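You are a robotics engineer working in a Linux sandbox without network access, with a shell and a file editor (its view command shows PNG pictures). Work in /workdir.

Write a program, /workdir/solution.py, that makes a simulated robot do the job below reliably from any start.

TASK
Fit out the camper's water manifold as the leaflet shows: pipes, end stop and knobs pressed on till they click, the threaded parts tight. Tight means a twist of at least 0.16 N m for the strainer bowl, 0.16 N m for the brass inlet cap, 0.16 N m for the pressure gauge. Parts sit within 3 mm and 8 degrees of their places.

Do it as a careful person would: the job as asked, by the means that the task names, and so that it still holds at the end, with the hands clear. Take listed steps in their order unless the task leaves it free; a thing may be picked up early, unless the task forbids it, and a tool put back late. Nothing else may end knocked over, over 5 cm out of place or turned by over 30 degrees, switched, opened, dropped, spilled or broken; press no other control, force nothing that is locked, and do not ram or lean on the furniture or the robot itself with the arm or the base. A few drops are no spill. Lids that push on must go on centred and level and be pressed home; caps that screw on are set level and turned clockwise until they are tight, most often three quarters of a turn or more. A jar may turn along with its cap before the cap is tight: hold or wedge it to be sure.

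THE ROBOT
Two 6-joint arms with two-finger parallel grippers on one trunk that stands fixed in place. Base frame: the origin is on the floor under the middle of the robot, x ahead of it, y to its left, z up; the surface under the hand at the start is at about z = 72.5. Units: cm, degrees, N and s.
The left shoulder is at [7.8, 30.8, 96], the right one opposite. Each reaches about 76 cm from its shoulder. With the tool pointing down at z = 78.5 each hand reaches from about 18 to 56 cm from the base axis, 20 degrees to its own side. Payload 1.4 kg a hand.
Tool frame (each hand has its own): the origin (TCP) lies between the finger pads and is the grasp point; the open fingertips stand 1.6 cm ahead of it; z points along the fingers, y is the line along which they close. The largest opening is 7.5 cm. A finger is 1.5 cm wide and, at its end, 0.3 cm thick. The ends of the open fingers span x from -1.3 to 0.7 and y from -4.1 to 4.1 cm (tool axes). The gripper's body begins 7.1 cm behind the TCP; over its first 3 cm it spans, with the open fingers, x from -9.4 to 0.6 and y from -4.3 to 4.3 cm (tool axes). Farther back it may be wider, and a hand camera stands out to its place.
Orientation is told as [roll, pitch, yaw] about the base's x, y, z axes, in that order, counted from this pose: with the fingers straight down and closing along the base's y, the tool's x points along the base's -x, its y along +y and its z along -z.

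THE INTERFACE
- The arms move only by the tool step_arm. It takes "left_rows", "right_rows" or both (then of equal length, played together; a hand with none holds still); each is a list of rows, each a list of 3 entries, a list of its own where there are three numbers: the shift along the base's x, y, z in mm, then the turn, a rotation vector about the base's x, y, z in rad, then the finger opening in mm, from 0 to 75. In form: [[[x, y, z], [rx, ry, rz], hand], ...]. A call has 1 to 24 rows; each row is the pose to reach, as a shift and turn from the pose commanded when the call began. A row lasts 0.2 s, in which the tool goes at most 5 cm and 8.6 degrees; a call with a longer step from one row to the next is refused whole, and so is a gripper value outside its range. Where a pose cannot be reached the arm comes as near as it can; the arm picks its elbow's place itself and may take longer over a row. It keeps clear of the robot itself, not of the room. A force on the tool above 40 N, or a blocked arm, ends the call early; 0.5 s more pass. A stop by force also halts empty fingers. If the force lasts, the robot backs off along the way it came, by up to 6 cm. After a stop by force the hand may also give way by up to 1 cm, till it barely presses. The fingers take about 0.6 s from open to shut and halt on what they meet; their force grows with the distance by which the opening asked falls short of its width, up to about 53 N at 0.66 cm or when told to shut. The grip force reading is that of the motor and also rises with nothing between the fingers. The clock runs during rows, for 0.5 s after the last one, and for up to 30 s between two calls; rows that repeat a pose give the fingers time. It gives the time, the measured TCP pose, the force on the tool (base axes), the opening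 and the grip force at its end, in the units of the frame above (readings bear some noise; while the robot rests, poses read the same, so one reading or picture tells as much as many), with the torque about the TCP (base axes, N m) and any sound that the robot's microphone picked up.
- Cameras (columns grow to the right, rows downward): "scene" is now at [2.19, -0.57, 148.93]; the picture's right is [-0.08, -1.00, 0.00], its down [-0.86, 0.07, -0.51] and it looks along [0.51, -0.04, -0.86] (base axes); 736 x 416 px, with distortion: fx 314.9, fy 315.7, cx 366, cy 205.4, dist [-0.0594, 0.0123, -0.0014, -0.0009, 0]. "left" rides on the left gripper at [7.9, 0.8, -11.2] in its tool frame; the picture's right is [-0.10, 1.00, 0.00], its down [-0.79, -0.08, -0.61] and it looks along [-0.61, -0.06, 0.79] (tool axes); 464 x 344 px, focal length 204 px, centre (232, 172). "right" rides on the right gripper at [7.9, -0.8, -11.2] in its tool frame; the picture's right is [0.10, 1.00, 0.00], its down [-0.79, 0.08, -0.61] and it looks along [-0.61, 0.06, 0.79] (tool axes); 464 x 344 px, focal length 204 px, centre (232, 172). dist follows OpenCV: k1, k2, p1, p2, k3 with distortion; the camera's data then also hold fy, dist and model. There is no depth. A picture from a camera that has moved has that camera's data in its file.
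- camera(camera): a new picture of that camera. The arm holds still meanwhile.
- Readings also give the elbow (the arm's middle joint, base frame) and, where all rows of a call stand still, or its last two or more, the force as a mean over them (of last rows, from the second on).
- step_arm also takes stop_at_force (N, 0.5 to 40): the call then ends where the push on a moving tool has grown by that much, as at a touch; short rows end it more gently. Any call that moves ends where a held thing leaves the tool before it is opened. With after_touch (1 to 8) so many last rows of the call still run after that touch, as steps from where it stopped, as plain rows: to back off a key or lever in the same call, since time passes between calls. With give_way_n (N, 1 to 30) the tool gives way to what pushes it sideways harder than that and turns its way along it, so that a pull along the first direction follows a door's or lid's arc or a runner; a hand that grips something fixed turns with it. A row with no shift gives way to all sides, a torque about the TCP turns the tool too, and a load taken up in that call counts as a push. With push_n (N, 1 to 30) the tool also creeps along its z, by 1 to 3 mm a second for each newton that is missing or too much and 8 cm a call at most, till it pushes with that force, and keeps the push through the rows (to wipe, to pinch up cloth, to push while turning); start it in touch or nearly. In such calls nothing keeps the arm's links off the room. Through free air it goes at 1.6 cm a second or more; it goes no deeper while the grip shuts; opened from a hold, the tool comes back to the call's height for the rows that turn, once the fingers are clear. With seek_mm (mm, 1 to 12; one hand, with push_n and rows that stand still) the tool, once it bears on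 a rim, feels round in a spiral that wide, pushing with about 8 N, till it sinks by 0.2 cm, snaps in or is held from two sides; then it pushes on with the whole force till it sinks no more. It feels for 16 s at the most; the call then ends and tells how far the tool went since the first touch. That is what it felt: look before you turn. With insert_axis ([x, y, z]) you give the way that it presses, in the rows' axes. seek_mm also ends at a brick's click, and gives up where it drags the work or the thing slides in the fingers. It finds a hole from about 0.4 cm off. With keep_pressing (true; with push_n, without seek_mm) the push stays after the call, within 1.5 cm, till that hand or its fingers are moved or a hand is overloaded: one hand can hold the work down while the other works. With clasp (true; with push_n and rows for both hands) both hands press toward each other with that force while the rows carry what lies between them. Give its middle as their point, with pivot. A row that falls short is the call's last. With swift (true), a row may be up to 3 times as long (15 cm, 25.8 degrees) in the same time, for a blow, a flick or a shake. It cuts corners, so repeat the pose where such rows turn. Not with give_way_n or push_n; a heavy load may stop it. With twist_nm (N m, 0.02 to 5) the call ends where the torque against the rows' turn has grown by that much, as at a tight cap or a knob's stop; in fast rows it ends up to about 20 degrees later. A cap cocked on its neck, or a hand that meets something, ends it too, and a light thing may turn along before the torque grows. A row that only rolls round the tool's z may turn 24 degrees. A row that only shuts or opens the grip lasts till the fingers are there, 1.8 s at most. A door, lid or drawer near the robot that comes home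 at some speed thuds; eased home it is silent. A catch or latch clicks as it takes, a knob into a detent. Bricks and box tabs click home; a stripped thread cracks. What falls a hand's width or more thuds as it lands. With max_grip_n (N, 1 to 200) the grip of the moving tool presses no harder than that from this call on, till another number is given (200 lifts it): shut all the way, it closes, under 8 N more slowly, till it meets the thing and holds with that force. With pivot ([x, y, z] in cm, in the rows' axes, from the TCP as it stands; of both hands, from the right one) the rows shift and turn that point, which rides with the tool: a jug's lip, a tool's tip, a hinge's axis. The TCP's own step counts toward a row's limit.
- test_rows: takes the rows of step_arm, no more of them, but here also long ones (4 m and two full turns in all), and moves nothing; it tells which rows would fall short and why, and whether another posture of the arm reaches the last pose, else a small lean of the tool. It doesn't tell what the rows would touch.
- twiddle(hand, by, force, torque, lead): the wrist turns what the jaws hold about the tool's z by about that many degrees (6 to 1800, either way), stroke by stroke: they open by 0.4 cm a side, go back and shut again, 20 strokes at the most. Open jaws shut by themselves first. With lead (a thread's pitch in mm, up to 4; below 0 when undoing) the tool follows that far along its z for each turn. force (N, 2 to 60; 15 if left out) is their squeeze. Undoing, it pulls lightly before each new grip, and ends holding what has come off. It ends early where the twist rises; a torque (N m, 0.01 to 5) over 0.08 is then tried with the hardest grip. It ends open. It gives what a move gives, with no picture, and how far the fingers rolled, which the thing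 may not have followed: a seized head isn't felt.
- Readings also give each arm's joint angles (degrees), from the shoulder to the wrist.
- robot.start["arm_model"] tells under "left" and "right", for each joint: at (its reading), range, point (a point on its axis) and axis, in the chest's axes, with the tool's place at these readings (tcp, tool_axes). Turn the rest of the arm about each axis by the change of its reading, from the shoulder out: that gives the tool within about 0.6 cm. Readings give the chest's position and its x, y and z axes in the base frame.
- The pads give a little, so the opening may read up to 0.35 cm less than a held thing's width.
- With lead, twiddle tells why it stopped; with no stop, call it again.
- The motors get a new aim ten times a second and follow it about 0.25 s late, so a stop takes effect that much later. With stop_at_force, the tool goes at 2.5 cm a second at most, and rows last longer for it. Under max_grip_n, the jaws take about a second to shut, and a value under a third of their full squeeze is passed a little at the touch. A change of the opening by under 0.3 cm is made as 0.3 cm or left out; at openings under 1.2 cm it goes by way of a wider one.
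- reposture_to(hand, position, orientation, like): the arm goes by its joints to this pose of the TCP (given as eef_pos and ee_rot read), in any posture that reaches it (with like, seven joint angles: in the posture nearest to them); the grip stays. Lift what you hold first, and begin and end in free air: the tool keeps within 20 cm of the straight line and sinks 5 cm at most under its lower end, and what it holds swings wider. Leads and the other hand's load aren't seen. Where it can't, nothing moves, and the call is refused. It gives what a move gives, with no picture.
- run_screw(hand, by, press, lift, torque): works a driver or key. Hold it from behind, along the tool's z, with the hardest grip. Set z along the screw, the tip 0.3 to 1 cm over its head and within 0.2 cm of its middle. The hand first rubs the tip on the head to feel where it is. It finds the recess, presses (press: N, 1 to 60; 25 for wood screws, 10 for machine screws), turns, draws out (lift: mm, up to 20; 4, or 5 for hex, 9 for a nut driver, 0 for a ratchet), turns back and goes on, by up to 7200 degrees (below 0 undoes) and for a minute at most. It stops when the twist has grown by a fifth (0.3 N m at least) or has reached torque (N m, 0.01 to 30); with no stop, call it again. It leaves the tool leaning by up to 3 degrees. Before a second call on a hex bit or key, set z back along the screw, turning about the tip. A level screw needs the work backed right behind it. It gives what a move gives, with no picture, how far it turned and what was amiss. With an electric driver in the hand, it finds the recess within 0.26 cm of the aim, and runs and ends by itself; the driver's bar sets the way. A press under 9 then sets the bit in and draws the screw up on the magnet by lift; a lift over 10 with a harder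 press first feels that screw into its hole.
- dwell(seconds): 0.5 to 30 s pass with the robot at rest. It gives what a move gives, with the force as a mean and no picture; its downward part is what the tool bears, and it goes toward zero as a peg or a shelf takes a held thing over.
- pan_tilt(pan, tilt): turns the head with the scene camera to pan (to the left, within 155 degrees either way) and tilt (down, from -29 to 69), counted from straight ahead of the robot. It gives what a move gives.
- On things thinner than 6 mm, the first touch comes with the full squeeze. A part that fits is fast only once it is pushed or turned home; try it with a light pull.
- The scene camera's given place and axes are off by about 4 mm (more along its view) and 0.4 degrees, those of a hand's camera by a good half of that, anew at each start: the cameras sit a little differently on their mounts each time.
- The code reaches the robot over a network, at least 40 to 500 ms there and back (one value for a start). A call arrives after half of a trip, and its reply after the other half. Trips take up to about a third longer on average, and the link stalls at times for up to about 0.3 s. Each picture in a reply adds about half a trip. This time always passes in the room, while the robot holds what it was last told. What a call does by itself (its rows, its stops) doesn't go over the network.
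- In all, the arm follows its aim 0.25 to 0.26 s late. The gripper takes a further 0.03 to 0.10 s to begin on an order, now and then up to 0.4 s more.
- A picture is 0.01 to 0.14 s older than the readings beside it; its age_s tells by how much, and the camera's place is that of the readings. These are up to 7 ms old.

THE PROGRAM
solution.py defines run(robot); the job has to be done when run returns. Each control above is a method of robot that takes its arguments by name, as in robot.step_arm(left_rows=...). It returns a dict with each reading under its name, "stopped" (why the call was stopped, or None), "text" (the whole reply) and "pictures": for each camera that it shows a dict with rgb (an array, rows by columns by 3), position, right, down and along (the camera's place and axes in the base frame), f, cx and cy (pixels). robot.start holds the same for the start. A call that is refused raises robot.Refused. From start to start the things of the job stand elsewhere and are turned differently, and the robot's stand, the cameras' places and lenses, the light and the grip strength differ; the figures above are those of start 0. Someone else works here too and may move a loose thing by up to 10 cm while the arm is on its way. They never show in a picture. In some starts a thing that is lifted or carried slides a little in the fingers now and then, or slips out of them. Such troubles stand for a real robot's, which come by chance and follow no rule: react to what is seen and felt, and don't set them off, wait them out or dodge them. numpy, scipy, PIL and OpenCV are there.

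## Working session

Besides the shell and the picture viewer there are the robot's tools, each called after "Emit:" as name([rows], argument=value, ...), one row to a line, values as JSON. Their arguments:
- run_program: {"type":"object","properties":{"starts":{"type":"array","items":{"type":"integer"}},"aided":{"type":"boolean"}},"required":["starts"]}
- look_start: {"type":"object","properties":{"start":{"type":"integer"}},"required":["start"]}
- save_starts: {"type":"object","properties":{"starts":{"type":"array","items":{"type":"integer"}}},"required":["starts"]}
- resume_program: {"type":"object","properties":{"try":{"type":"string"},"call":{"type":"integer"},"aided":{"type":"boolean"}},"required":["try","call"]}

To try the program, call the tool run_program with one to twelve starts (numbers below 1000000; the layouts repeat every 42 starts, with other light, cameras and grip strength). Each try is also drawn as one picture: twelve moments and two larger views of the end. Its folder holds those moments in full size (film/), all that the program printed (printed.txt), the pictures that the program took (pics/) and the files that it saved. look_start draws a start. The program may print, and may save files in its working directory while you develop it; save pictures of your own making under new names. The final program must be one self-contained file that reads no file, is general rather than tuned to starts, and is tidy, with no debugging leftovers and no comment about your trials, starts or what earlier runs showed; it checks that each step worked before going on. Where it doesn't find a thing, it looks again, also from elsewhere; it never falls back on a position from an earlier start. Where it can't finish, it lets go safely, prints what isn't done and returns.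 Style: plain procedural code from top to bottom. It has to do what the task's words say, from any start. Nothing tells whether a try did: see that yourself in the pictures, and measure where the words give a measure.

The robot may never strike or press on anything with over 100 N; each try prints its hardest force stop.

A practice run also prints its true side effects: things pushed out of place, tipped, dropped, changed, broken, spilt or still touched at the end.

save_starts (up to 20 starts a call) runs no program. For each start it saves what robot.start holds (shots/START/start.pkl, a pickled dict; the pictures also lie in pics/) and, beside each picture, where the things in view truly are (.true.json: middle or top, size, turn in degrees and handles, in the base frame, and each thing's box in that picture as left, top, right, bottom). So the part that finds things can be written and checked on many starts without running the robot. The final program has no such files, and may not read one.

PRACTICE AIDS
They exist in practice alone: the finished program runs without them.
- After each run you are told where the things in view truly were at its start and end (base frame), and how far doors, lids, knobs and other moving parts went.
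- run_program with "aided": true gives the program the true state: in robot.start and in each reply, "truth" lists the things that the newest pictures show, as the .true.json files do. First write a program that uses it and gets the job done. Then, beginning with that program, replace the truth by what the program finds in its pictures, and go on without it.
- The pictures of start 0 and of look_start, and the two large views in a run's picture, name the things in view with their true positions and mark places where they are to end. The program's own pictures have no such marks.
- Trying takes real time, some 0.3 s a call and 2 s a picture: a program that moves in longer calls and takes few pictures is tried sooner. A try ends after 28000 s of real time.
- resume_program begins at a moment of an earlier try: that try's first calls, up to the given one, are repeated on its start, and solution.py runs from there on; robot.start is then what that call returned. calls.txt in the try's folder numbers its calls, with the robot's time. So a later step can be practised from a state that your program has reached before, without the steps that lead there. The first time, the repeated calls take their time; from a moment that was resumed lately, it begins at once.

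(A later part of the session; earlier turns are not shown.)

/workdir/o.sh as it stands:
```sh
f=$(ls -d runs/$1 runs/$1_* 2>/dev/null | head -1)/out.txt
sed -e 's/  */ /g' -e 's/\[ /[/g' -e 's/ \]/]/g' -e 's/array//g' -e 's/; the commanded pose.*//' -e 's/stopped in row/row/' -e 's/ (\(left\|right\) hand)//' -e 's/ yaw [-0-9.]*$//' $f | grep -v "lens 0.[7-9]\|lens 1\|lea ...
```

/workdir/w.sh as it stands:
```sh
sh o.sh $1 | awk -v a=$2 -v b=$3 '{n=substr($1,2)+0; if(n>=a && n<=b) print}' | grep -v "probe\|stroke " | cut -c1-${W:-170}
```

Emit:
run_program(starts=[1008,1014,1017,1019,1021,1023,422,44,1028,1032,1033,1036], aided=true)

```text
start 1008: the program ran to its end; ended at 2024 s after 746 calls; force stops 0; side effects: none; picture: runs/038_start1008/film.png
truly, at the start (base frame, cm): strainer screen middle [57.3, 30.2, 74.3], turned -94.0 degrees; blue pipe middle [41.6, -29.5, 76.3], turned -91.0 degrees; blue valve knob middle [42.0, 17.3, 73.6], turned 163.0 degrees; blue pipe middle [47.0, -29.5, 76.3], turned -91.0 degrees; blue valve knob middle [43.2, 26.9, 73.6], turned -168.0 degrees; red pipe middle [41.5, -36.1, 76.3], turned -91.0 degrees; red valve knob middle [35.1, 10.2, 73.6], turned 39.0 degrees; red pipe middle [46.9, -36.1, 76.3], turned -91.0 degrees; red valve knob middle [48.9, 23.5, 73.6], turned -159.0 degrees; end stop middle [62.0, -34.5, 73.5], turned 26.0 degrees; strainer bowl middle [56.9, 16.8, 74.7], turned -18.0 degrees; brass inlet cap middle [33.6, -6.8, 73.2], turned -131.0 degrees; pressure gauge middle [34.3, -27.0, 74.2], turned 2.0 degrees; pump head middle [37.5, -70.0, 75.0], turned -90.0 degrees; furred valve plate middle [49.5, -71.0, 73.1], turned -90.0 degrees; parts board middle [47.0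, -32.8, 73.5], turned -91.0 degrees
truly, at the end (base frame, cm): strainer screen middle [53.0, 4.7, 78.5], turned -126.0 degrees; blue pipe middle [53.5, -1.5, 79.4], turned -62.0 degrees; blue valve knob middle [45.8, -6.4, 78.4], turned 133.0 degrees; blue pipe middle [53.6, -6.2, 79.4], turned -61.0 degrees; blue valve knob middle [45.7, -1.7, 78.4], turned 143.0 degrees; red pipe middle [53.8, -15.6, 79.4], turned -62.0 degrees; red valve knob middle [46.0, -15.8, 78.4], turned 3.0 degrees; red pipe middle [53.7, -10.9, 79.4], turned -58.0 degrees; red valve knob middle [45.9, -11.1, 78.4], turned 162.0 degrees; end stop middle [53.9, -20.5, 78.0], turned -69.0 degrees; strainer bowl middle [53.0, 4.8, 78.9], turned -19.0 degrees; brass inlet cap middle [45.2, 4.6, 77.5], turned -84.0 degrees; pressure gauge middle [46.1, -21.2, 79.2], turned 24.0 degrees; pump head middle [37.5, -70.0, 75.0], turned -90.0 degrees

start 1014: the program ran to its end; ended at 2384 s after 820 calls; force stops 0; side effects: none; picture: runs/038_start1014/film.png
truly, at the start (base frame, cm): strainer screen middle [46.7, 13.0, 74.3], turned 38.0 degrees; blue pipe middle [51.6, -12.3, 76.3], turned -79.0 degrees; blue valve knob middle [47.8, 35.3, 73.6], turned -73.0 degrees; blue pipe middle [56.9, -11.3, 76.3], turned -79.0 degrees; blue valve knob middle [50.0, 52.0, 73.6], turned -66.0 degrees; red pipe middle [52.8, -18.8, 76.3], turned -79.0 degrees; red valve knob middle [44.6, 22.0, 73.6], turned 135.0 degrees; red pipe middle [58.1, -17.8, 76.3], turned -79.0 degrees; red valve knob middle [44.8, 41.8, 73.6], turned -96.0 degrees; end stop middle [51.6, -27.7, 73.5], turned -66.0 degrees; strainer bowl middle [40.2, 29.6, 74.7], turned 30.0 degrees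; brass inlet cap middle [45.9, 3.5, 73.2], turned 49.0 degrees; pressure gauge middle [38.9, -11.6, 74.2], turned -156.0 degrees; pump head middle [47.5, -50.0, 75.0], turned -90.0 degrees; furred valve plate middle [59.5, -51.0, 73.1], turned -90.0 degrees; pump motor middle [58.5, -67.0, 78.8], turned -90.0 degrees
truly, at the end (base frame, cm): strainer screen middle [61.6, 24.8, 78.5], turned 58.0 degrees; blue pipe middle [62.4, 18.5, 79.4], turned -41.0 degrees; blue valve knob middle [54.6, 18.1, 78.4], turned -124.0 degrees; blue pipe middle [62.6, 13.8, 79.4], turned -49.0 degrees; blue valve knob middle [54.8, 13.4, 78.4], turned -136.0 degrees; red pipe middle [62.8, 9.1, 79.4], turned -48.0 degrees; red valve knob middle [55.0, 8.7, 78.4], turned 106.0 degrees; red pipe middle [63.1, 4.4, 79.4], turned -63.0 degrees; red valve knob middle [55.3, 4.0, 78.4], turned -138.0 degrees; end stop middle [63.3, -0.5, 78.0], turned -173.0 degrees; strainer bowl middle [61.7, 24.8, 78.9], turned 39.0 degrees; brass inlet cap middle [53.9, 24.4, 77.5], turned 82.0 degrees; pressure gauge middle [55.5, -1.4, 79.2], turned -142.0 degrees; pump head middle [47.5, -50.0, 75.0], turned -90.0 degrees

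start 1017: the program ran to its end; ended at 2207 s after 783 calls; force stops 0; side effects: none; picture: runs/038_start1017/film.png
truly, at the start (base frame, cm): strainer screen middle [41.3, 14.7, 74.3], turned -150.0 degrees; blue pipe middle [49.5, -11.5, 76.3], turned -85.0 degrees; blue valve knob middle [51.0, 39.8, 73.6], turned -70.0 degrees; blue pipe middle [54.8, -11.1, 76.3], turned -85.0 degrees; blue valve knob middle [46.0, 48.8, 73.6], turned 119.0 degrees; red pipe middle [50.0, -18.1, 76.3], turned -85.0 degrees; red valve knob middle [41.2, 38.7, 73.6], turned 173.0 degrees; red pipe middle [55.4, -17.7, 76.3], turned -85.0 degrees; red valve knob middle [68.3, 50.3, 73.6], turned -76.0 degrees; end stop middle [60.7, -28.3, 73.5], turned 170.0 degrees; strainer bowl middle [58.2, 39.6, 74.7], turned -50.0 degrees; brass inlet cap middle [38.0, 5.4, 73.2], turned 59.0 degrees; pressure gauge middle [49.9, -24.3, 74.2], turned 176.0 degrees; parts board middle [55.1, -14.4, 73.5], turned -85.0 degrees; manifold panel middle [54.4, 13.0, 75.4], turned -90.0 degrees; pump head middle [42.5, -50.0, 75.0], turned -90.0 degrees
truly, at the end (base frame, cm): strainer screen middle [57.4, 25.0, 78.5], turned -130.0 degrees; blue pipe middle [57.8, 18.8, 79.4], turned -53.0 degrees; blue valve knob middle [50.0, 18.8, 78.4], turned -137.0 degrees; blue pipe middle [57.8, 14.1, 79.4], turned -63.0 degrees; blue valve knob middle [50.0, 14.1, 78.4], turned 44.0 degrees; red pipe middle [57.8, 9.4, 79.4], turned -53.0 degrees; red valve knob middle [49.9, 4.7, 78.4], turned 130.0 degrees; red pipe middle [57.7, 4.7, 79.4], turned -68.0 degrees; red valve knob middle [50.0, 9.4, 78.4], turned -134.0 degrees; end stop middle [57.7, -0.2, 78.0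], turned 158.0 degrees; strainer bowl middle [57.4, 25.1, 78.9], turned -54.0 degrees; brass inlet cap middle [49.6, 25.1, 77.5], turned 111.0 degrees; pressure gauge middle [49.9, -0.7, 79.2], turned -161.0 degrees; pump head middle [42.5, -50.0, 75.0], turned -90.0 degrees

start 1019: the program ran to its end; ended at 2319 s after 784 calls; force stops 0; side effects: none; picture: runs/038_start1019/film.png
truly, at the start (base frame, cm): strainer screen middle [35.5, 0.6, 74.3], turned -22.0 degrees; blue pipe middle [42.5, -19.3, 76.3], turned -63.0 degrees; blue valve knob middle [36.1, 33.5, 73.6], turned -35.0 degrees; blue pipe middle [47.3, -16.9, 76.3], turned -63.0 degrees; blue valve knob middle [47.5, 46.7, 73.6], turned -57.0 degrees; red pipe middle [45.4, -25.2, 76.3], turned -63.0 degrees; red valve knob middle [40.5, 21.4, 73.6], turned -155.0 degrees; red pipe middle [50.3, -22.7, 76.3], turned -63.0 degrees; red valve knob middle [56.2, 31.7, 73.6], turned 105.0 degrees; end stop middle [65.6, 0.7, 73.5], turned 122.0 degrees; strainer bowl middle [66.3, 45.0, 74.7], turned -136.0 degrees; brass inlet cap middle [33.5, -24.4, 73.2], turned 135.0 degrees; pressure gauge middle [65.3, -24.1, 74.2], turned 92.0 degrees; pump head middle [42.5, -55.0, 75.0], turned -90.0 degrees; manifold panel middle [54.4, 8.0, 75.4], turned -90.0 degrees; furred valve plate middle [54.5, -56.0, 73.1], turned -90.0 degrees
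truly, at the end (base frame, cm): strainer screen middle [57.8, 19.9, 78.5], turned 11.0 degrees; blue pipe middle [58.1, 13.5, 79.4], turned -24.0 degrees; blue valve knob middle [50.3, 13.6, 78.4], turned -96.0 degrees; blue pipe middle [58.1, 8.8, 79.4], turned -34.0 degrees; blue valve knob middle [50.3, 8.9, 78.4], turned -127.0 degrees; red pipe middle [58.0, -0.6, 79.4], turned -42.0 degrees; red valve knob middle [50.3, 4.2, 78.4], turned 170.0 degrees; red pipe middle [58.1, 4.1, 79.4], turned -32.0 degrees; red valve knob middle [50.2, -0.5, 78.4], turned 70.0 degrees; end stop middle [58.0, -5.5, 78.0], turned -19.0 degrees; strainer bowl middle [57.8, 19.8, 78.9], turned -152.0 degrees; brass inlet cap middle [50.0, 19.9, 77.5], turned -172.0 degrees; pressure gauge middle [50.2, -5.9, 79.2], turned 132.0 degrees; pump head middle [42.5, -55.0, 75.0], turned -90.0 degrees
Looking things over again, since the fingers did not get hold of the end stop.
Looking things over again, since the fingers did not get hold of the cap.

start 1021: the program ran to its end; ended at 2377 s after 811 calls; force stops 0; side effects: none; picture: runs/038_start1021/film.png
truly, at the start (base frame, cm): strainer screen middle [47.5, 38.5, 74.3], turned 132.0 degrees; blue pipe middle [48.8, -23.1, 76.3], turned -88.0 degrees; blue valve knob middle [37.9, 6.8, 73.6], turned 93.0 degrees; blue pipe middle [54.2, -22.9, 76.3], turned -88.0 degrees; blue valve knob middle [62.9, 31.3, 73.6], turned -91.0 degrees; red pipe middle [49.0, -29.7, 76.3], turned -88.0 degrees; red valve knob middle [40.6, 17.7, 73.6], turned -22.0 degrees; red pipe middle [54.4, -29.5, 76.3], turned -88.0 degrees; red valve knob middle [47.6, 33.3, 73.6], turned 90.0 degrees; end stop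 middle [69.9, -18.8, 73.6], turned -45.0 degrees; strainer bowl middle [42.6, -0.9, 74.7], turned 159.0 degrees; brass inlet cap middle [59.3, -37.0, 73.2], turned -100.0 degrees; pressure gauge middle [66.6, -36.9, 74.2], turned 42.0 degrees; pump head middle [47.5, -60.0, 75.0], turned -90.0 degrees; furred valve plate middle [59.5, -61.0, 73.1], turned -90.0 degrees; manifold panel middle [59.4, 3.0, 75.4], turned -90.0 degrees
truly, at the end (base frame, cm): strainer screen middle [61.6, 15.5, 78.5], turned 99.0 degrees; blue pipe middle [61.7, 9.2, 79.4], turned -66.0 degrees; blue valve knob middle [53.7, 4.8, 78.4], turned 85.0 degrees; blue pipe middle [61.5, 4.5, 79.4], turned -69.0 degrees; blue valve knob middle [53.9, 9.5, 78.4], turned -142.0 degrees; red pipe middle [61.3, -0.2, 79.4], turned -64.0 degrees; red valve knob middle [53.3, -4.6, 78.4], turned -49.0 degrees; red pipe middle [61.1, -4.9, 79.4], turned -64.0 degrees; red valve knob middle [53.5, 0.1, 78.4], turned -8.0 degrees; end stop middle [60.8, -9.8, 78.0], turned -155.0 degrees; strainer bowl middle [61.5, 15.5, 78.9], turned -168.0 degrees; brass inlet cap middle [53.7, 15.8, 77.5], turned -29.0 degrees; pressure gauge middle [53.0, -10.0, 79.2], turned 87.0 degrees; pump head middle [47.5, -60.0, 75.0], turned -90.0 degrees
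Looking things over again, since the hand does not get down to the blue pipe.

start 1023: the program ran to its end; ended at 2174 s after 759 calls; force stops 0; side effects: none; picture: runs/038_start1023/film.png
truly, at the start (base frame, cm): strainer screen middle [51.9, 35.4, 74.3], turned -178.0 degrees; blue pipe middle [50.4, -21.4, 76.3], turned -88.0 degrees; blue valve knob middle [55.7, 28.2, 73.6], turned -80.0 degrees; blue pipe middle [55.8, -21.2, 76.3], turned -88.0 degrees; blue valve knob middle [43.6, 34.9, 73.6], turned -21.0 degrees; red pipe middle [50.7, -28.0, 76.3], turned -88.0 degrees; red valve knob middle [48.0, 26.1, 73.6], turned 112.0 degrees; red pipe middle [56.1, -27.8, 76.3], turned -88.0 degrees; red valve knob middle [33.0, 38.8, 73.6], turned -147.0 degrees; end stop middle [61.9, 7.8, 73.6], turned 114.0 degrees; strainer bowl middle [62.5, 22.6, 74.7], turned -22.0 degrees; brass inlet cap middle [60.8, -35.3, 73.2], turned 136.0 degrees; pressure gauge middle [31.2, -30.2, 74.2], turned 128.0 degrees; pump head middle [37.5, -60.0, 75.0], turned -90.0 degrees; furred valve plate middle [49.5, -61.0, 73.1], turned -90.0 degrees; parts board middle [55.9, -24.5, 73.5], turned -88.0 degrees
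truly, at the end (base frame, cm): strainer screen middle [52.8, 14.4, 78.5], turned 161.0 degrees; blue pipe middle [53.3, 3.5, 79.4], turned -64.0 degrees; blue valve knob middle [45.5, 8.2, 78.4], turned -130.0 degrees; blue pipe middle [53.3, 8.2, 79.4], turned -64.0 degrees; blue valve knob middle [45.5, 3.5, 78.4], turned -36.0 degrees; red pipe middle [53.2, -5.9, 79.4], turned -70.0 degrees; red valve knob middle [45.4, -1.2, 78.4], turned 64.0 degrees; red pipe middle [53.2, -1.2, 79.4], turned -66.0 degrees; red valve knob middle [45.4, -5.9, 78.4], turned 151.0 degrees; end stop middle [53.2, -10.8, 78.0], turned 113.0 degrees; strainer bowl middle [52.9, 14.5, 78.9], turned -21.0 degrees; brass inlet cap middle [45.1, 14.5, 77.5], turned -162.0 degrees; pressure gauge middle [45.4, -11.3, 79.2], turned 169.0 degrees; pump head middle [37.5, -60.0, 75.0], turned -90.0 degrees; furred valve plate middle [49.5, -61.0, 73.1], turned -90.0 degrees
Looking things over again, since the left arm did not get where it was sent.

start 422: the program ran to its end; ended at 2082 s after 735 calls; force stops 0; side effects: none; picture: runs/038_start422/film.png
truly, at the start (base frame, cm): strainer screen middle [57.7, 30.6, 74.3], turned 101.0 degrees; blue pipe middle [44.0, -21.8, 76.3], turned -100.0 degrees; blue pipe middle [49.3, -22.7, 76.3], turned -100.0 degrees; blue valve knob middle [41.2, 35.0, 73.6], turned -44.0 degrees; red pipe middle [42.8, -28.3, 76.3], turned -100.0 degrees; red valve knob middle [35.6, 26.6, 73.6], turned -166.0 degrees; red pipe middle [48.1, -29.2, 76.3], turned -100.0 degrees; red valve knob middle [51.5, 35.8, 73.6], turned -78.0 degrees; end stop middle [64.0, -26.6, 73.5], turned 1.0 degrees; brass inlet cap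 middle [42.7, -11.4, 73.2], turned 27.0 degrees; pressure gauge middle [69.6, -9.3, 74.2], turned -115.0 degrees; manifold panel middle [54.4, 3.0, 75.4], turned -90.0 degrees; pump head middle [42.5, -60.0, 75.0], turned -90.0 degrees; parts board middle [48.7, -26.0, 73.5], turned -100.0 degrees; furred valve plate middle [54.5, -61.0, 73.1], turned -90.0 degrees
truly, at the end (base frame, cm): strainer screen middle [56.9, 14.9, 78.5], turned 86.0 degrees; blue pipe middle [57.2, 8.5, 79.4], turned -68.0 degrees; blue valve knob middle [49.2, 4.1, 78.4], turned -134.0 degrees; blue pipe middle [57.0, 3.8, 79.4], turned -76.0 degrees; blue valve knob middle [49.4, 8.8, 78.4], turned -108.0 degrees; red pipe middle [56.7, -5.5, 79.4], turned -77.0 degrees; red valve knob middle [49.0, -0.6, 78.4], turned 170.0 degrees; red pipe middle [56.8, -0.9, 79.4], turned -88.0 degrees; red valve knob middle [48.9, -5.3, 78.4], turned -124.0 degrees; end stop middle [56.5, -10.4, 78.0], turned -104.0 degrees; strainer bowl middle [57.0, 14.9, 78.9], turned 136.0 degrees; brass inlet cap middle [49.2, 15.1, 77.5], turned 36.0 degrees; pressure gauge middle [48.7, -10.7, 79.2], turned -97.0 degrees; pump head middle [42.5, -60.0, 75.0], turned -90.0 degrees
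Looking things over again, since the red knob is not where it was seen.
Looking things over again, since the gauge is not where it was seen.

start 44: the program ran to its end; ended at 2230 s after 742 calls; force stops 0; side effects: none; picture: runs/038_start44/film.png
truly, at the start (base frame, cm): strainer screen middle [57.7, 30.6, 74.3], turned 101.0 degrees; blue pipe middle [44.0, -21.8, 76.3], turned -100.0 degrees; blue valve knob middle [50.8, 23.5, 73.6], turned -96.0 degrees; blue pipe middle [49.3, -22.7, 76.3], turned -100.0 degrees; blue valve knob middle [41.2, 35.0, 73.6], turned -44.0 degrees; red pipe middle [42.8, -28.3, 76.3], turned -100.0 degrees; red valve knob middle [35.6, 26.6, 73.6], turned -166.0 degrees; red pipe middle [48.1, -29.2, 76.3], turned -100.0 degrees; red valve knob middle [51.5, 35.8, 73.6], turned -78.0 degrees; end stop middle [64.0, -26.6, 73.5], turned 1.0 degrees; brass inlet cap middle [42.7, -11.4, 73.2], turned 27.0 degrees; pressure gauge middle [69.6, -9.3, 74.2], turned -115.0 degrees; pump head middle [42.5, -60.0, 75.0], turned -90.0 degrees; manifold panel middle [54.4, 3.0, 75.4], turned -90.0 degrees; parts board middle [48.7, -26.0, 73.5], turned -100.0 degrees; furred valve plate middle [54.5, -61.0, 73.1], turned -90.0 degrees
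truly, at the end (base frame, cm): strainer screen middle [57.2, 14.1, 78.5], turned 81.0 degrees; blue pipe middle [56.9, 7.9, 79.4], turned -76.0 degrees; blue valve knob middle [48.6, 4.1, 78.4], turned -141.0 degrees; blue pipe middle [56.4, 3.3, 79.4], turned -82.0 degrees; blue valve knob middle [49.2, 8.8, 78.4], turned -109.0 degrees; red pipe middle [55.3, -6.1, 79.4], turned -83.0 degrees; red valve knob middle [48.1, -0.5, 78.4], turned 113.0 degrees; red pipe middle [55.9, -1.4, 79.4], turned -93.0 degrees; red valve knob middle [47.6, -5.2, 78.4], turned -127.0 degrees; end stop middle [54.8, -11.0, 78.0], turned -109.0 degrees; strainer bowl middle [57.2, 14.2, 78.9], turned 139.0 degrees; brass inlet cap middle [49.5, 15.1, 77.5], turned 22.0 degrees; pressure gauge middle [47.0, -10.6, 79.2], turned -104.0 degrees; pump head middle [42.5, -60.0, 75.0], turned -90.0 degrees
Looking things over again, since the red knob is not where it was seen.

start 1028: the program ran to its end; ended at 2126 s after 750 calls; force stops 0; side effects: none; picture: runs/038_start1028/film.png
truly, at the start (base frame, cm): strainer screen middle [37.4, 3.1, 74.3], turned 73.0 degrees; blue pipe middle [43.1, -31.2, 76.3], turned -90.0 degrees; blue valve knob middle [42.4, 14.9, 73.6], turned -54.0 degrees; blue pipe middle [48.5, -31.2, 76.3], turned -90.0 degrees; blue valve knob middle [46.1, 25.6, 73.6], turned -53.0 degrees; red pipe middle [43.1, -37.8, 76.3], turned -90.0 degrees; red valve knob middle [33.1, 14.8, 73.6], turned -179.0 degrees; red pipe middle [48.5, -37.8, 76.3], turned -90.0 degrees; red valve knob middle [30.6, 30.1, 73.6], turned 31.0 degrees; end stop middle [55.1, -27.5, 73.6], turned 175.0 degrees; strainer bowl middle [62.8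, 16.1, 74.7], turned -37.0 degrees; brass inlet cap middle [37.5, -24.8, 73.2], turned 70.0 degrees; pressure gauge middle [53.5, -44.4, 74.2], turned 92.0 degrees; manifold panel middle [49.3, -7.0, 75.4], turned -90.0 degrees; pump head middle [37.5, -70.0, 75.0], turned -90.0 degrees; parts board middle [48.5, -34.5, 73.5], turned -90.0 degrees
truly, at the end (base frame, cm): strainer screen middle [52.6, 4.4, 78.5], turned 85.0 degrees; blue pipe middle [53.0, -6.6, 79.4], turned -58.0 degrees; blue valve knob middle [45.2, -1.8, 78.4], turned -59.0 degrees; blue pipe middle [53.0, -1.9, 79.4], turned -54.0 degrees; blue valve knob middle [45.2, -6.5, 78.4], turned -94.0 degrees; red pipe middle [52.9, -16.0, 79.4], turned -62.0 degrees; red valve knob middle [45.1, -15.9, 78.4], turned 137.0 degrees; red pipe middle [53.0, -11.3, 79.4], turned -57.0 degrees; red valve knob middle [45.2, -11.2, 78.4], turned 38.0 degrees; end stop middle [52.9, -20.9, 78.0], turned 146.0 degrees; strainer bowl middle [52.6, 4.4, 78.9], turned -40.0 degrees; brass inlet cap middle [44.8, 4.5, 77.5], turned 103.0 degrees; pressure gauge middle [45.1, -21.3, 79.2], turned 145.0 degrees; pump head middle [37.5, -70.0, 75.0], turned -90.0 degrees
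Looking things over again, since the blue knob is not where it was seen.

start 1032: the program ran to its end; ended at 529 s after 97 calls; force stops 0; side effects: none; picture: runs/038_start1032/film.png
truly, at the start (base frame, cm): strainer screen middle [62.9, 27.0, 74.3], turned -74.0 degrees; blue pipe middle [41.6, -28.1, 76.3], turned -112.0 degrees; blue valve knob middle [43.3, 19.3, 73.6], turned 76.0 degrees; blue pipe middle [46.6, -30.1, 76.3], turned -112.0 degrees; blue valve knob middle [51.7, 23.0, 73.6], turned -101.0 degrees; red pipe middle [39.2, -34.2, 76.3], turned -112.0 degrees; red valve knob middle [37.8, 26.0, 73.6], turned -34.0 degrees; red pipe middle [44.2, -36.2, 76.3], turned -112.0 degrees; red valve knob middle [48.7, 34.1, 73.6], turned 29.0 degrees; end stop middle [66.6, -4.6, 73.5], turned -102.0 degrees; strainer bowl middle [39.9, 4.1, 74.7], turned -59.0 degrees; brass inlet cap middle [36.0, -16.3, 73.2], turned -41.0 degrees; pressure gauge middle [66.9, -20.1, 74.2], turned -38.0 degrees; parts board middle [45.4, -33.2, 73.5], turned -112.0 degrees; manifold panel middle [54.3, -2.0, 75.4], turned -90.0 degrees
truly, at the end (base frame, cm): strainer screen middle [62.9, 27.0, 74.3], turned -74.0 degrees; blue pipe middle [41.6, -28.1, 76.3], turned -112.0 degrees; blue valve knob middle [43.3, 19.3, 73.6], turned 76.0 degrees; blue pipe middle [46.6, -30.1, 76.3], turned -112.0 degrees; blue valve knob middle [51.7, 23.0, 73.6], turned -101.0 degrees; red pipe middle [39.2, -34.2, 76.3], turned -112.0 degrees; red valve knob middle [37.8, 26.0, 73.6], turned -34.0 degrees; red pipe middle [44.2, -36.2, 76.3], turned -112.0 degrees; red valve knob middle [48.7, 34.1, 73.6], turned 29.0 degrees; end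 stop middle [72.1, -3.3, 73.6], turned 175.0 degrees; strainer bowl middle [39.9, 4.1, 74.7], turned -59.0 degrees; brass inlet cap middle [36.0, -16.3, 73.2], turned -41.0 degrees; pressure gauge middle [66.9, -20.1, 74.2], turned -38.0 degrees; pump head middle [42.5, -65.0, 75.0], turned -90.0 degrees; parts board middle [45.4, -33.2, 73.5], turned -112.0 degrees
Looking things over again, since the fingers did not get hold of the end stop.
Looking things over again, since the fingers did not get hold of the end stop.
Looking things over again, since no hand gets at the end stop.
Looking things over again, since no hand gets at the end stop.
Looking things over again, since no hand gets at the end stop.
Looking things over again, since no hand gets at the end stop.
Looking things over again, since no hand gets at the end stop.
Looking things over again, since no hand gets at the end stop.
Not done: the end stop.
Not done: the blue pipe.
Not done: the blue pipe.
Not done: the red pipe.
Not done: the red pipe.
Not done: the red knob.
Not done: the red knob.
Not done: the blue knob.
Not done: the blue knob.
Not done: the screen.
Not done: the bowl.
Not done: the gauge.
Not done: the cap.

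start 1033: the program ran to its end; ended at 2038 s after 727 calls; force stops 0; side effects: none; picture: runs/038_start1033/film.png
truly, at the start (base frame, cm): strainer screen middle [51.1, 34.5, 74.3], turned 11.0 degrees; blue pipe middle [49.6, -17.5, 76.3], turned -120.0 degrees; blue valve knob middle [28.5, 24.4, 73.6], turned -110.0 degrees; blue pipe middle [54.3, -20.2, 76.3], turned -120.0 degrees; blue valve knob middle [51.0, 28.3, 73.6], turned -83.0 degrees; red pipe middle [46.4, -23.3, 76.3], turned -120.0 degrees; red valve knob middle [42.2, 29.5, 73.6], turned 155.0 degrees; red pipe middle [51.1, -25.9, 76.3], turned -120.0 degrees; red valve knob middle [44.5, 41.4, 73.6], turned -4.0 degrees; end stop middle [62.4, 6.8, 73.5], turned -80.0 degrees; strainer bowl middle [31.3, 15.1, 74.7], turned -65.0 degrees; brass inlet cap middle [37.5, -14.5, 73.2], turned 138.0 degrees; pressure gauge middle [31.4, -4.1, 74.2], turned -19.0 degrees; manifold panel middle [49.3, 8.0, 75.4], turned -90.0 degrees; parts board middle [52.7, -23.1, 73.5], turned -120.0 degrees
truly, at the end (base frame, cm): strainer screen middle [52.9, 19.8, 78.5], turned -8.0 degrees; blue pipe middle [53.3, 8.8, 79.4], turned -94.0 degrees; blue valve knob middle [45.5, 8.8, 78.4], turned -132.0 degrees; blue pipe middle [53.3, 13.5, 79.4], turned -80.0 degrees; blue valve knob middle [45.5, 13.5, 78.4], turned -176.0 degrees; red pipe middle [53.3, -0.6, 79.4], turned -95.0 degrees; red valve knob middle [45.5, 4.1, 78.4], turned 102.0 degrees; red pipe middle [53.3, 4.1, 79.4], turned -87.0 degrees; red valve knob middle [45.5, -0.6, 78.4], turned -63.0 degrees; end stop middle [53.3, -5.5, 78.0], turned 157.0 degrees; strainer bowl middle [52.9, 19.8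, 78.9], turned -18.0 degrees; brass inlet cap middle [45.1, 19.8, 77.5], turned -154.0 degrees; pressure gauge middle [45.5, -6.0, 79.2], turned -25.0 degrees; pump head middle [37.5, -55.0, 75.0], turned -90.0 degrees; furred valve plate middle [49.5, -56.0, 73.1], turned -90.0 degrees; pump motor middle [48.5, -72.0, 78.8], turned -90.0 degrees

start 1036: the program ran to its end; ended at 2128 s after 746 calls; force stops 0; side effects: none; picture: runs/038_start1036/film.png
truly, at the start (base frame, cm): strainer screen middle [55.5, 23.9, 74.3], turned -12.0 degrees; blue pipe middle [42.7, -24.6, 76.3], turned -86.0 degrees; blue valve knob middle [36.7, 20.7, 73.6], turned -97.0 degrees; blue pipe middle [48.1, -24.3, 76.3], turned -86.0 degrees; blue valve knob middle [60.0, 32.0, 73.6], turned 48.0 degrees; red pipe middle [43.1, -31.2, 76.3], turned -86.0 degrees; red valve knob middle [28.0, 17.5, 73.6], turned -39.0 degrees; red pipe middle [48.5, -30.8, 76.3], turned -86.0 degrees; red valve knob middle [39.7, 40.7, 73.6], turned -48.0 degrees; end stop middle [60.7, -21.1, 73.6], turned 150.0 degrees; strainer bowl middle [61.2, 12.4, 74.7], turned 89.0 degrees; brass inlet cap middle [29.4, -1.4, 73.2], turned 138.0 degrees; pressure gauge middle [31.7, -24.3, 74.2], turned -1.0 degrees; parts board middle [48.3, -27.6, 73.5], turned -86.0 degrees; manifold panel middle [49.4, 3.0, 75.4], turned -90.0 degrees; pump head middle [37.5, -60.0, 75.0], turned -90.0 degrees
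truly, at the end (base frame, cm): strainer screen middle [53.3, 14.4, 78.5], turned -24.0 degrees; blue pipe middle [53.5, 8.2, 79.4], turned -60.0 degrees; blue valve knob middle [45.6, 3.8, 78.4], turned -137.0 degrees; blue pipe middle [53.4, 3.5, 79.4], turned -60.0 degrees; blue valve knob middle [45.7, 8.5, 78.4], turned -7.0 degrees; red pipe middle [53.0, -5.9, 79.4], turned -58.0 degrees; red valve knob middle [45.2, -5.6, 78.4], turned -73.0 degrees; red pipe middle [53.2, -1.2, 79.4], turned -55.0 degrees; red valve knob middle [45.4, -0.9, 78.4], turned -150.0 degrees; end stop middle [52.8, -10.8, 78.0], turned -179.0 degrees; strainer bowl middle [53.4, 14.5, 78.9], turned 95.0 degrees; brass inlet cap middle [45.6, 14.8, 77.5], turned -149.0 degrees; pressure gauge middle [45.0, -11.0, 79.2], turned 27.0 degrees; pump head middle [37.5, -60.0, 75.0], turned -90.0 degrees; furred valve plate middle [49.5, -61.0, 73.1], turned -90.0 degrees
Looking things over again, since the red knob is not where it was seen.
```

```bash
cd /workdir; python sm.py 038 | cut -c1-230; sh w.sh 038_start1032 0 66 | cut -c1-220; echo; sh w.sh 038_start1019 15 60 | cut -c1-200
```

```text
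038_start1008 plans 15 [35]MULTI [374]NOTENT bow1060:0.7/0.6 [514]MULTI gau1425:1.2/1.5 cap1062:2.7/2.6
038_start1014 plans 14 [35]MULTI [364]MULTI [379]NOTENT bow1061:1.0/0.8 gau1429:1.7/1.5 [723]ent7 cap1064:1.8/2.0
038_start1017 plans 14 [131]MULTI [138]ent6 [405]NOTENT bow1064:1.5/1.9 gau1422:1.1/1.2 cap1060:2.6/1.3
038_start1019 plans 17 <[38] the fingers did not get hold of the end stop> [409]ent11 bow1066:2.6/2.3 gau1422:1.1/1.3 <[663] the fingers did not get hold of the cap> cap1080:1.6/1.6
038_start1021 plans 16 <[87] the hand does not get down to the blue pipe> [284]ent7 [397]MULTI [402]MULTI bow1064:1.8/1.7 gau1423:0.8/0.9 cap1062:1.9/0.6
038_start1023 plans 17 [284]MULTI <[285] the left arm did not get where it was sent> [291]MULTI [407]ent6 bow1064:1.6/1.4 gau1424:0.7/1.1 cap1063:2.8/2.8
038_start1028 plans 15 [213]pr27.5/1 <[284] the blue knob is not where it was seen> [403]ent11 bow1065:1.1/0.8 gau1420:0.8/0.5 cap1062:2.6/2.2
038_start1032 plans 8 <[39] the fingers did not get hold of the end stop> <[63] the fingers did not get hold of the end stop> <[74] no hand gets at the end stop> <[82] no hand gets at the end stop> <[86] no hand gets at the end st
038_start1033 plans 14 bow1064:2.6/1.9 gau1421:0.5/0.4 cap1059:1.0/0.7
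038_start1036 plans 15 [63]ent6 <[239] the red knob is not where it was seen> [379]MULTI [394]NOTENT bow1082:2.2/2.5 gau1419:2.7/2.6 cap1063:2.7/2.4
038_start422 plans 15 <[227] the red knob is not where it was seen> bow1066:2.1/1.7 [479]TILTgau46/0 <[479] the gauge is not where it was seen> gau1425:0.5/0.5 cap1064:2.9/2.8
038_start44 plans 14 <[223] the red knob is not where it was seen> [371]ent8 bow1064:1.3/0.9 gau1426:0.4/0.4 cap1079:0.9/1.1
[8] locate left 0.07 27 drift [0. 0. 0.]
[18] locate right 0.2 91 drift [0. 0. 0.]
[22] PLAN ('end stop', 4.0, -13.5) right phi -84 y 0.0 pad 6.85 pick 19.83 total 32.45 from [67.34 -6.18] to (([40.62, -4.06, 73.26]), ([-0.86, -0.5 , 0.14]))
[25] sight end stop ax [-0.54 0.83 0.13] 0.76 0.59 True margin 0.31 | err [-2.5 -0.1 0.] tilt 81 71.9
[25] PLAN ('end stop', 4.0, -13.5) right phi -72 y 0.48 pad 9.0 pick 19.77 total 32.69 from [67.37 -6.18] to (([47.62, -48.94, 73.26]), ([-0.86, 0.5 , 0.14]))
[28] sight end stop ax [-0.53 0.84 0.13] 0.78 0.67 True margin 0.67 | err [-1.6 -0.4 -0.2] tilt 81 71.9
[33] low end stop ax [-0.54 0.83 0.15] 0.45 by [0.54 0.76 -0.66] 0.53 | err [-1.2 0.2 -0.5] tilt 81 71.9
[38] grasp 0.0 2.74
[39] SETBACK the fingers did not get hold of the end stop
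[43] PLAN ('end stop', 4.0, -13.5) right phi -68 y 0.0 pad 2.45 pick 16.7 total 29.49 from [69.28 -5.27] to (([47.62, -48.94, 73.26]), ([-0.86, 0.5 , 0.14]))
[47] sight end stop ax [-0.35 0.92 0.16] 0.75 0.47 True margin 0.23 | err [-2.4 -0.4 -1.2] tilt 81 71.9
[47] PLAN ('end stop', 4.0, -13.5) right phi -84 y 0.0 pad 2.68 pick 16.65 total 29.36 from [69.02 -5.28] to (([40.62, -4.06, 73.26]), ([-0.86, -0.5 , 0.14]))
[50] sight end stop ax [-0.33 0.94 0.14] 0.76 0.62 True margin 0.51 | err [-3. 0.4 -0.9] tilt 81 71.9
[50] PLAN ('end stop', 4.0, -13.5) right phi -88 y 0.0 pad 2.7 pick 17.3 total 30.03 from [68.91 -5.22] to (([40.62, -4.06, 73.26]), ([-0.86, -0.5 , 0.14]))
[53] sight end stop ax [-0.32 0.94 0.14] 0.74 0.6 True margin 0.75 | err [-2.7 0.1 -1.] tilt 81 71.9
[57] low end stop ax [-0.34 0.93 0.14] 0.01 by [-0.33 0.65 -0.54] 0.6 | err [-20.3 -2.3 -1.6] tilt 81 71.8
[62] grasp 0.0 2.24
[63] SETBACK the fingers did not get hold of the end stop

[18] locate right 0.14 53 drift [0. 0. 0.]
[22] PLAN ('end stop', 4.0, -13.5) right phi 120 y 0.25 pad 7.29 pick 20.77 total 36.81 from [64.35 0.35] to (([37.06, -32.38, 73.26]), ([0.5 , -0.86, 0.14]))
[25] sight end stop ax [0.96 -0.21 0.18] 0.76 0.63 True margin 0.25 | err [2.5 -10.1 -0.5] tilt 81 71.9
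[25] PLAN ('end stop', 4.0, -13.5) right phi 120 y 0.48 pad 8.46 pick 22.62 total 38.92 from [64.04 0.08] to (([37.06, -32.38, 73.26]), ([0.5 , -0.86, 0.14]))
[28] sight end stop ax [0.96 -0.21 0.17] 0.76 0.61 True margin 0.46 | err [2.3 -10. -0.4] tilt 81 71.9
[32] low end stop ax [0.96 -0.22 0.19] 0.63 by [0.97 0.25 -1.01] 0.55 | err [4.2 -10.9 -1.1] tilt 81 71.9
[37] grasp 0.03 2.74
[38] SETBACK the fingers did not get hold of the end stop
[42] PLAN ('end stop', 4.0, -13.5) left phi 108 y 0.0 pad 6.46 pick 17.6 total 32.93 from [63.82 2.68] to (([42. , 37.13, 73.26]), ([0. , 0.99, 0.14]))
[46] sight end stop ax [0.92 0.36 0.14] 0.78 0.65 True margin 0.27 | err [2.4 -9.8 -0.7] tilt 81 71.8
[50] low end stop ax [0.92 0.36 0.15] 0.8 by [-0.53 -0.19 -0.22] 0.5 | err [1.9 -9.9 -0.8] tilt 81 71.8
[58] load end stop ax [-0. 1. 0.02] 0.54 slid [0.95 0.26 -1.69] | err [6.4 -12.2 3.] tilt 89 72.3
```

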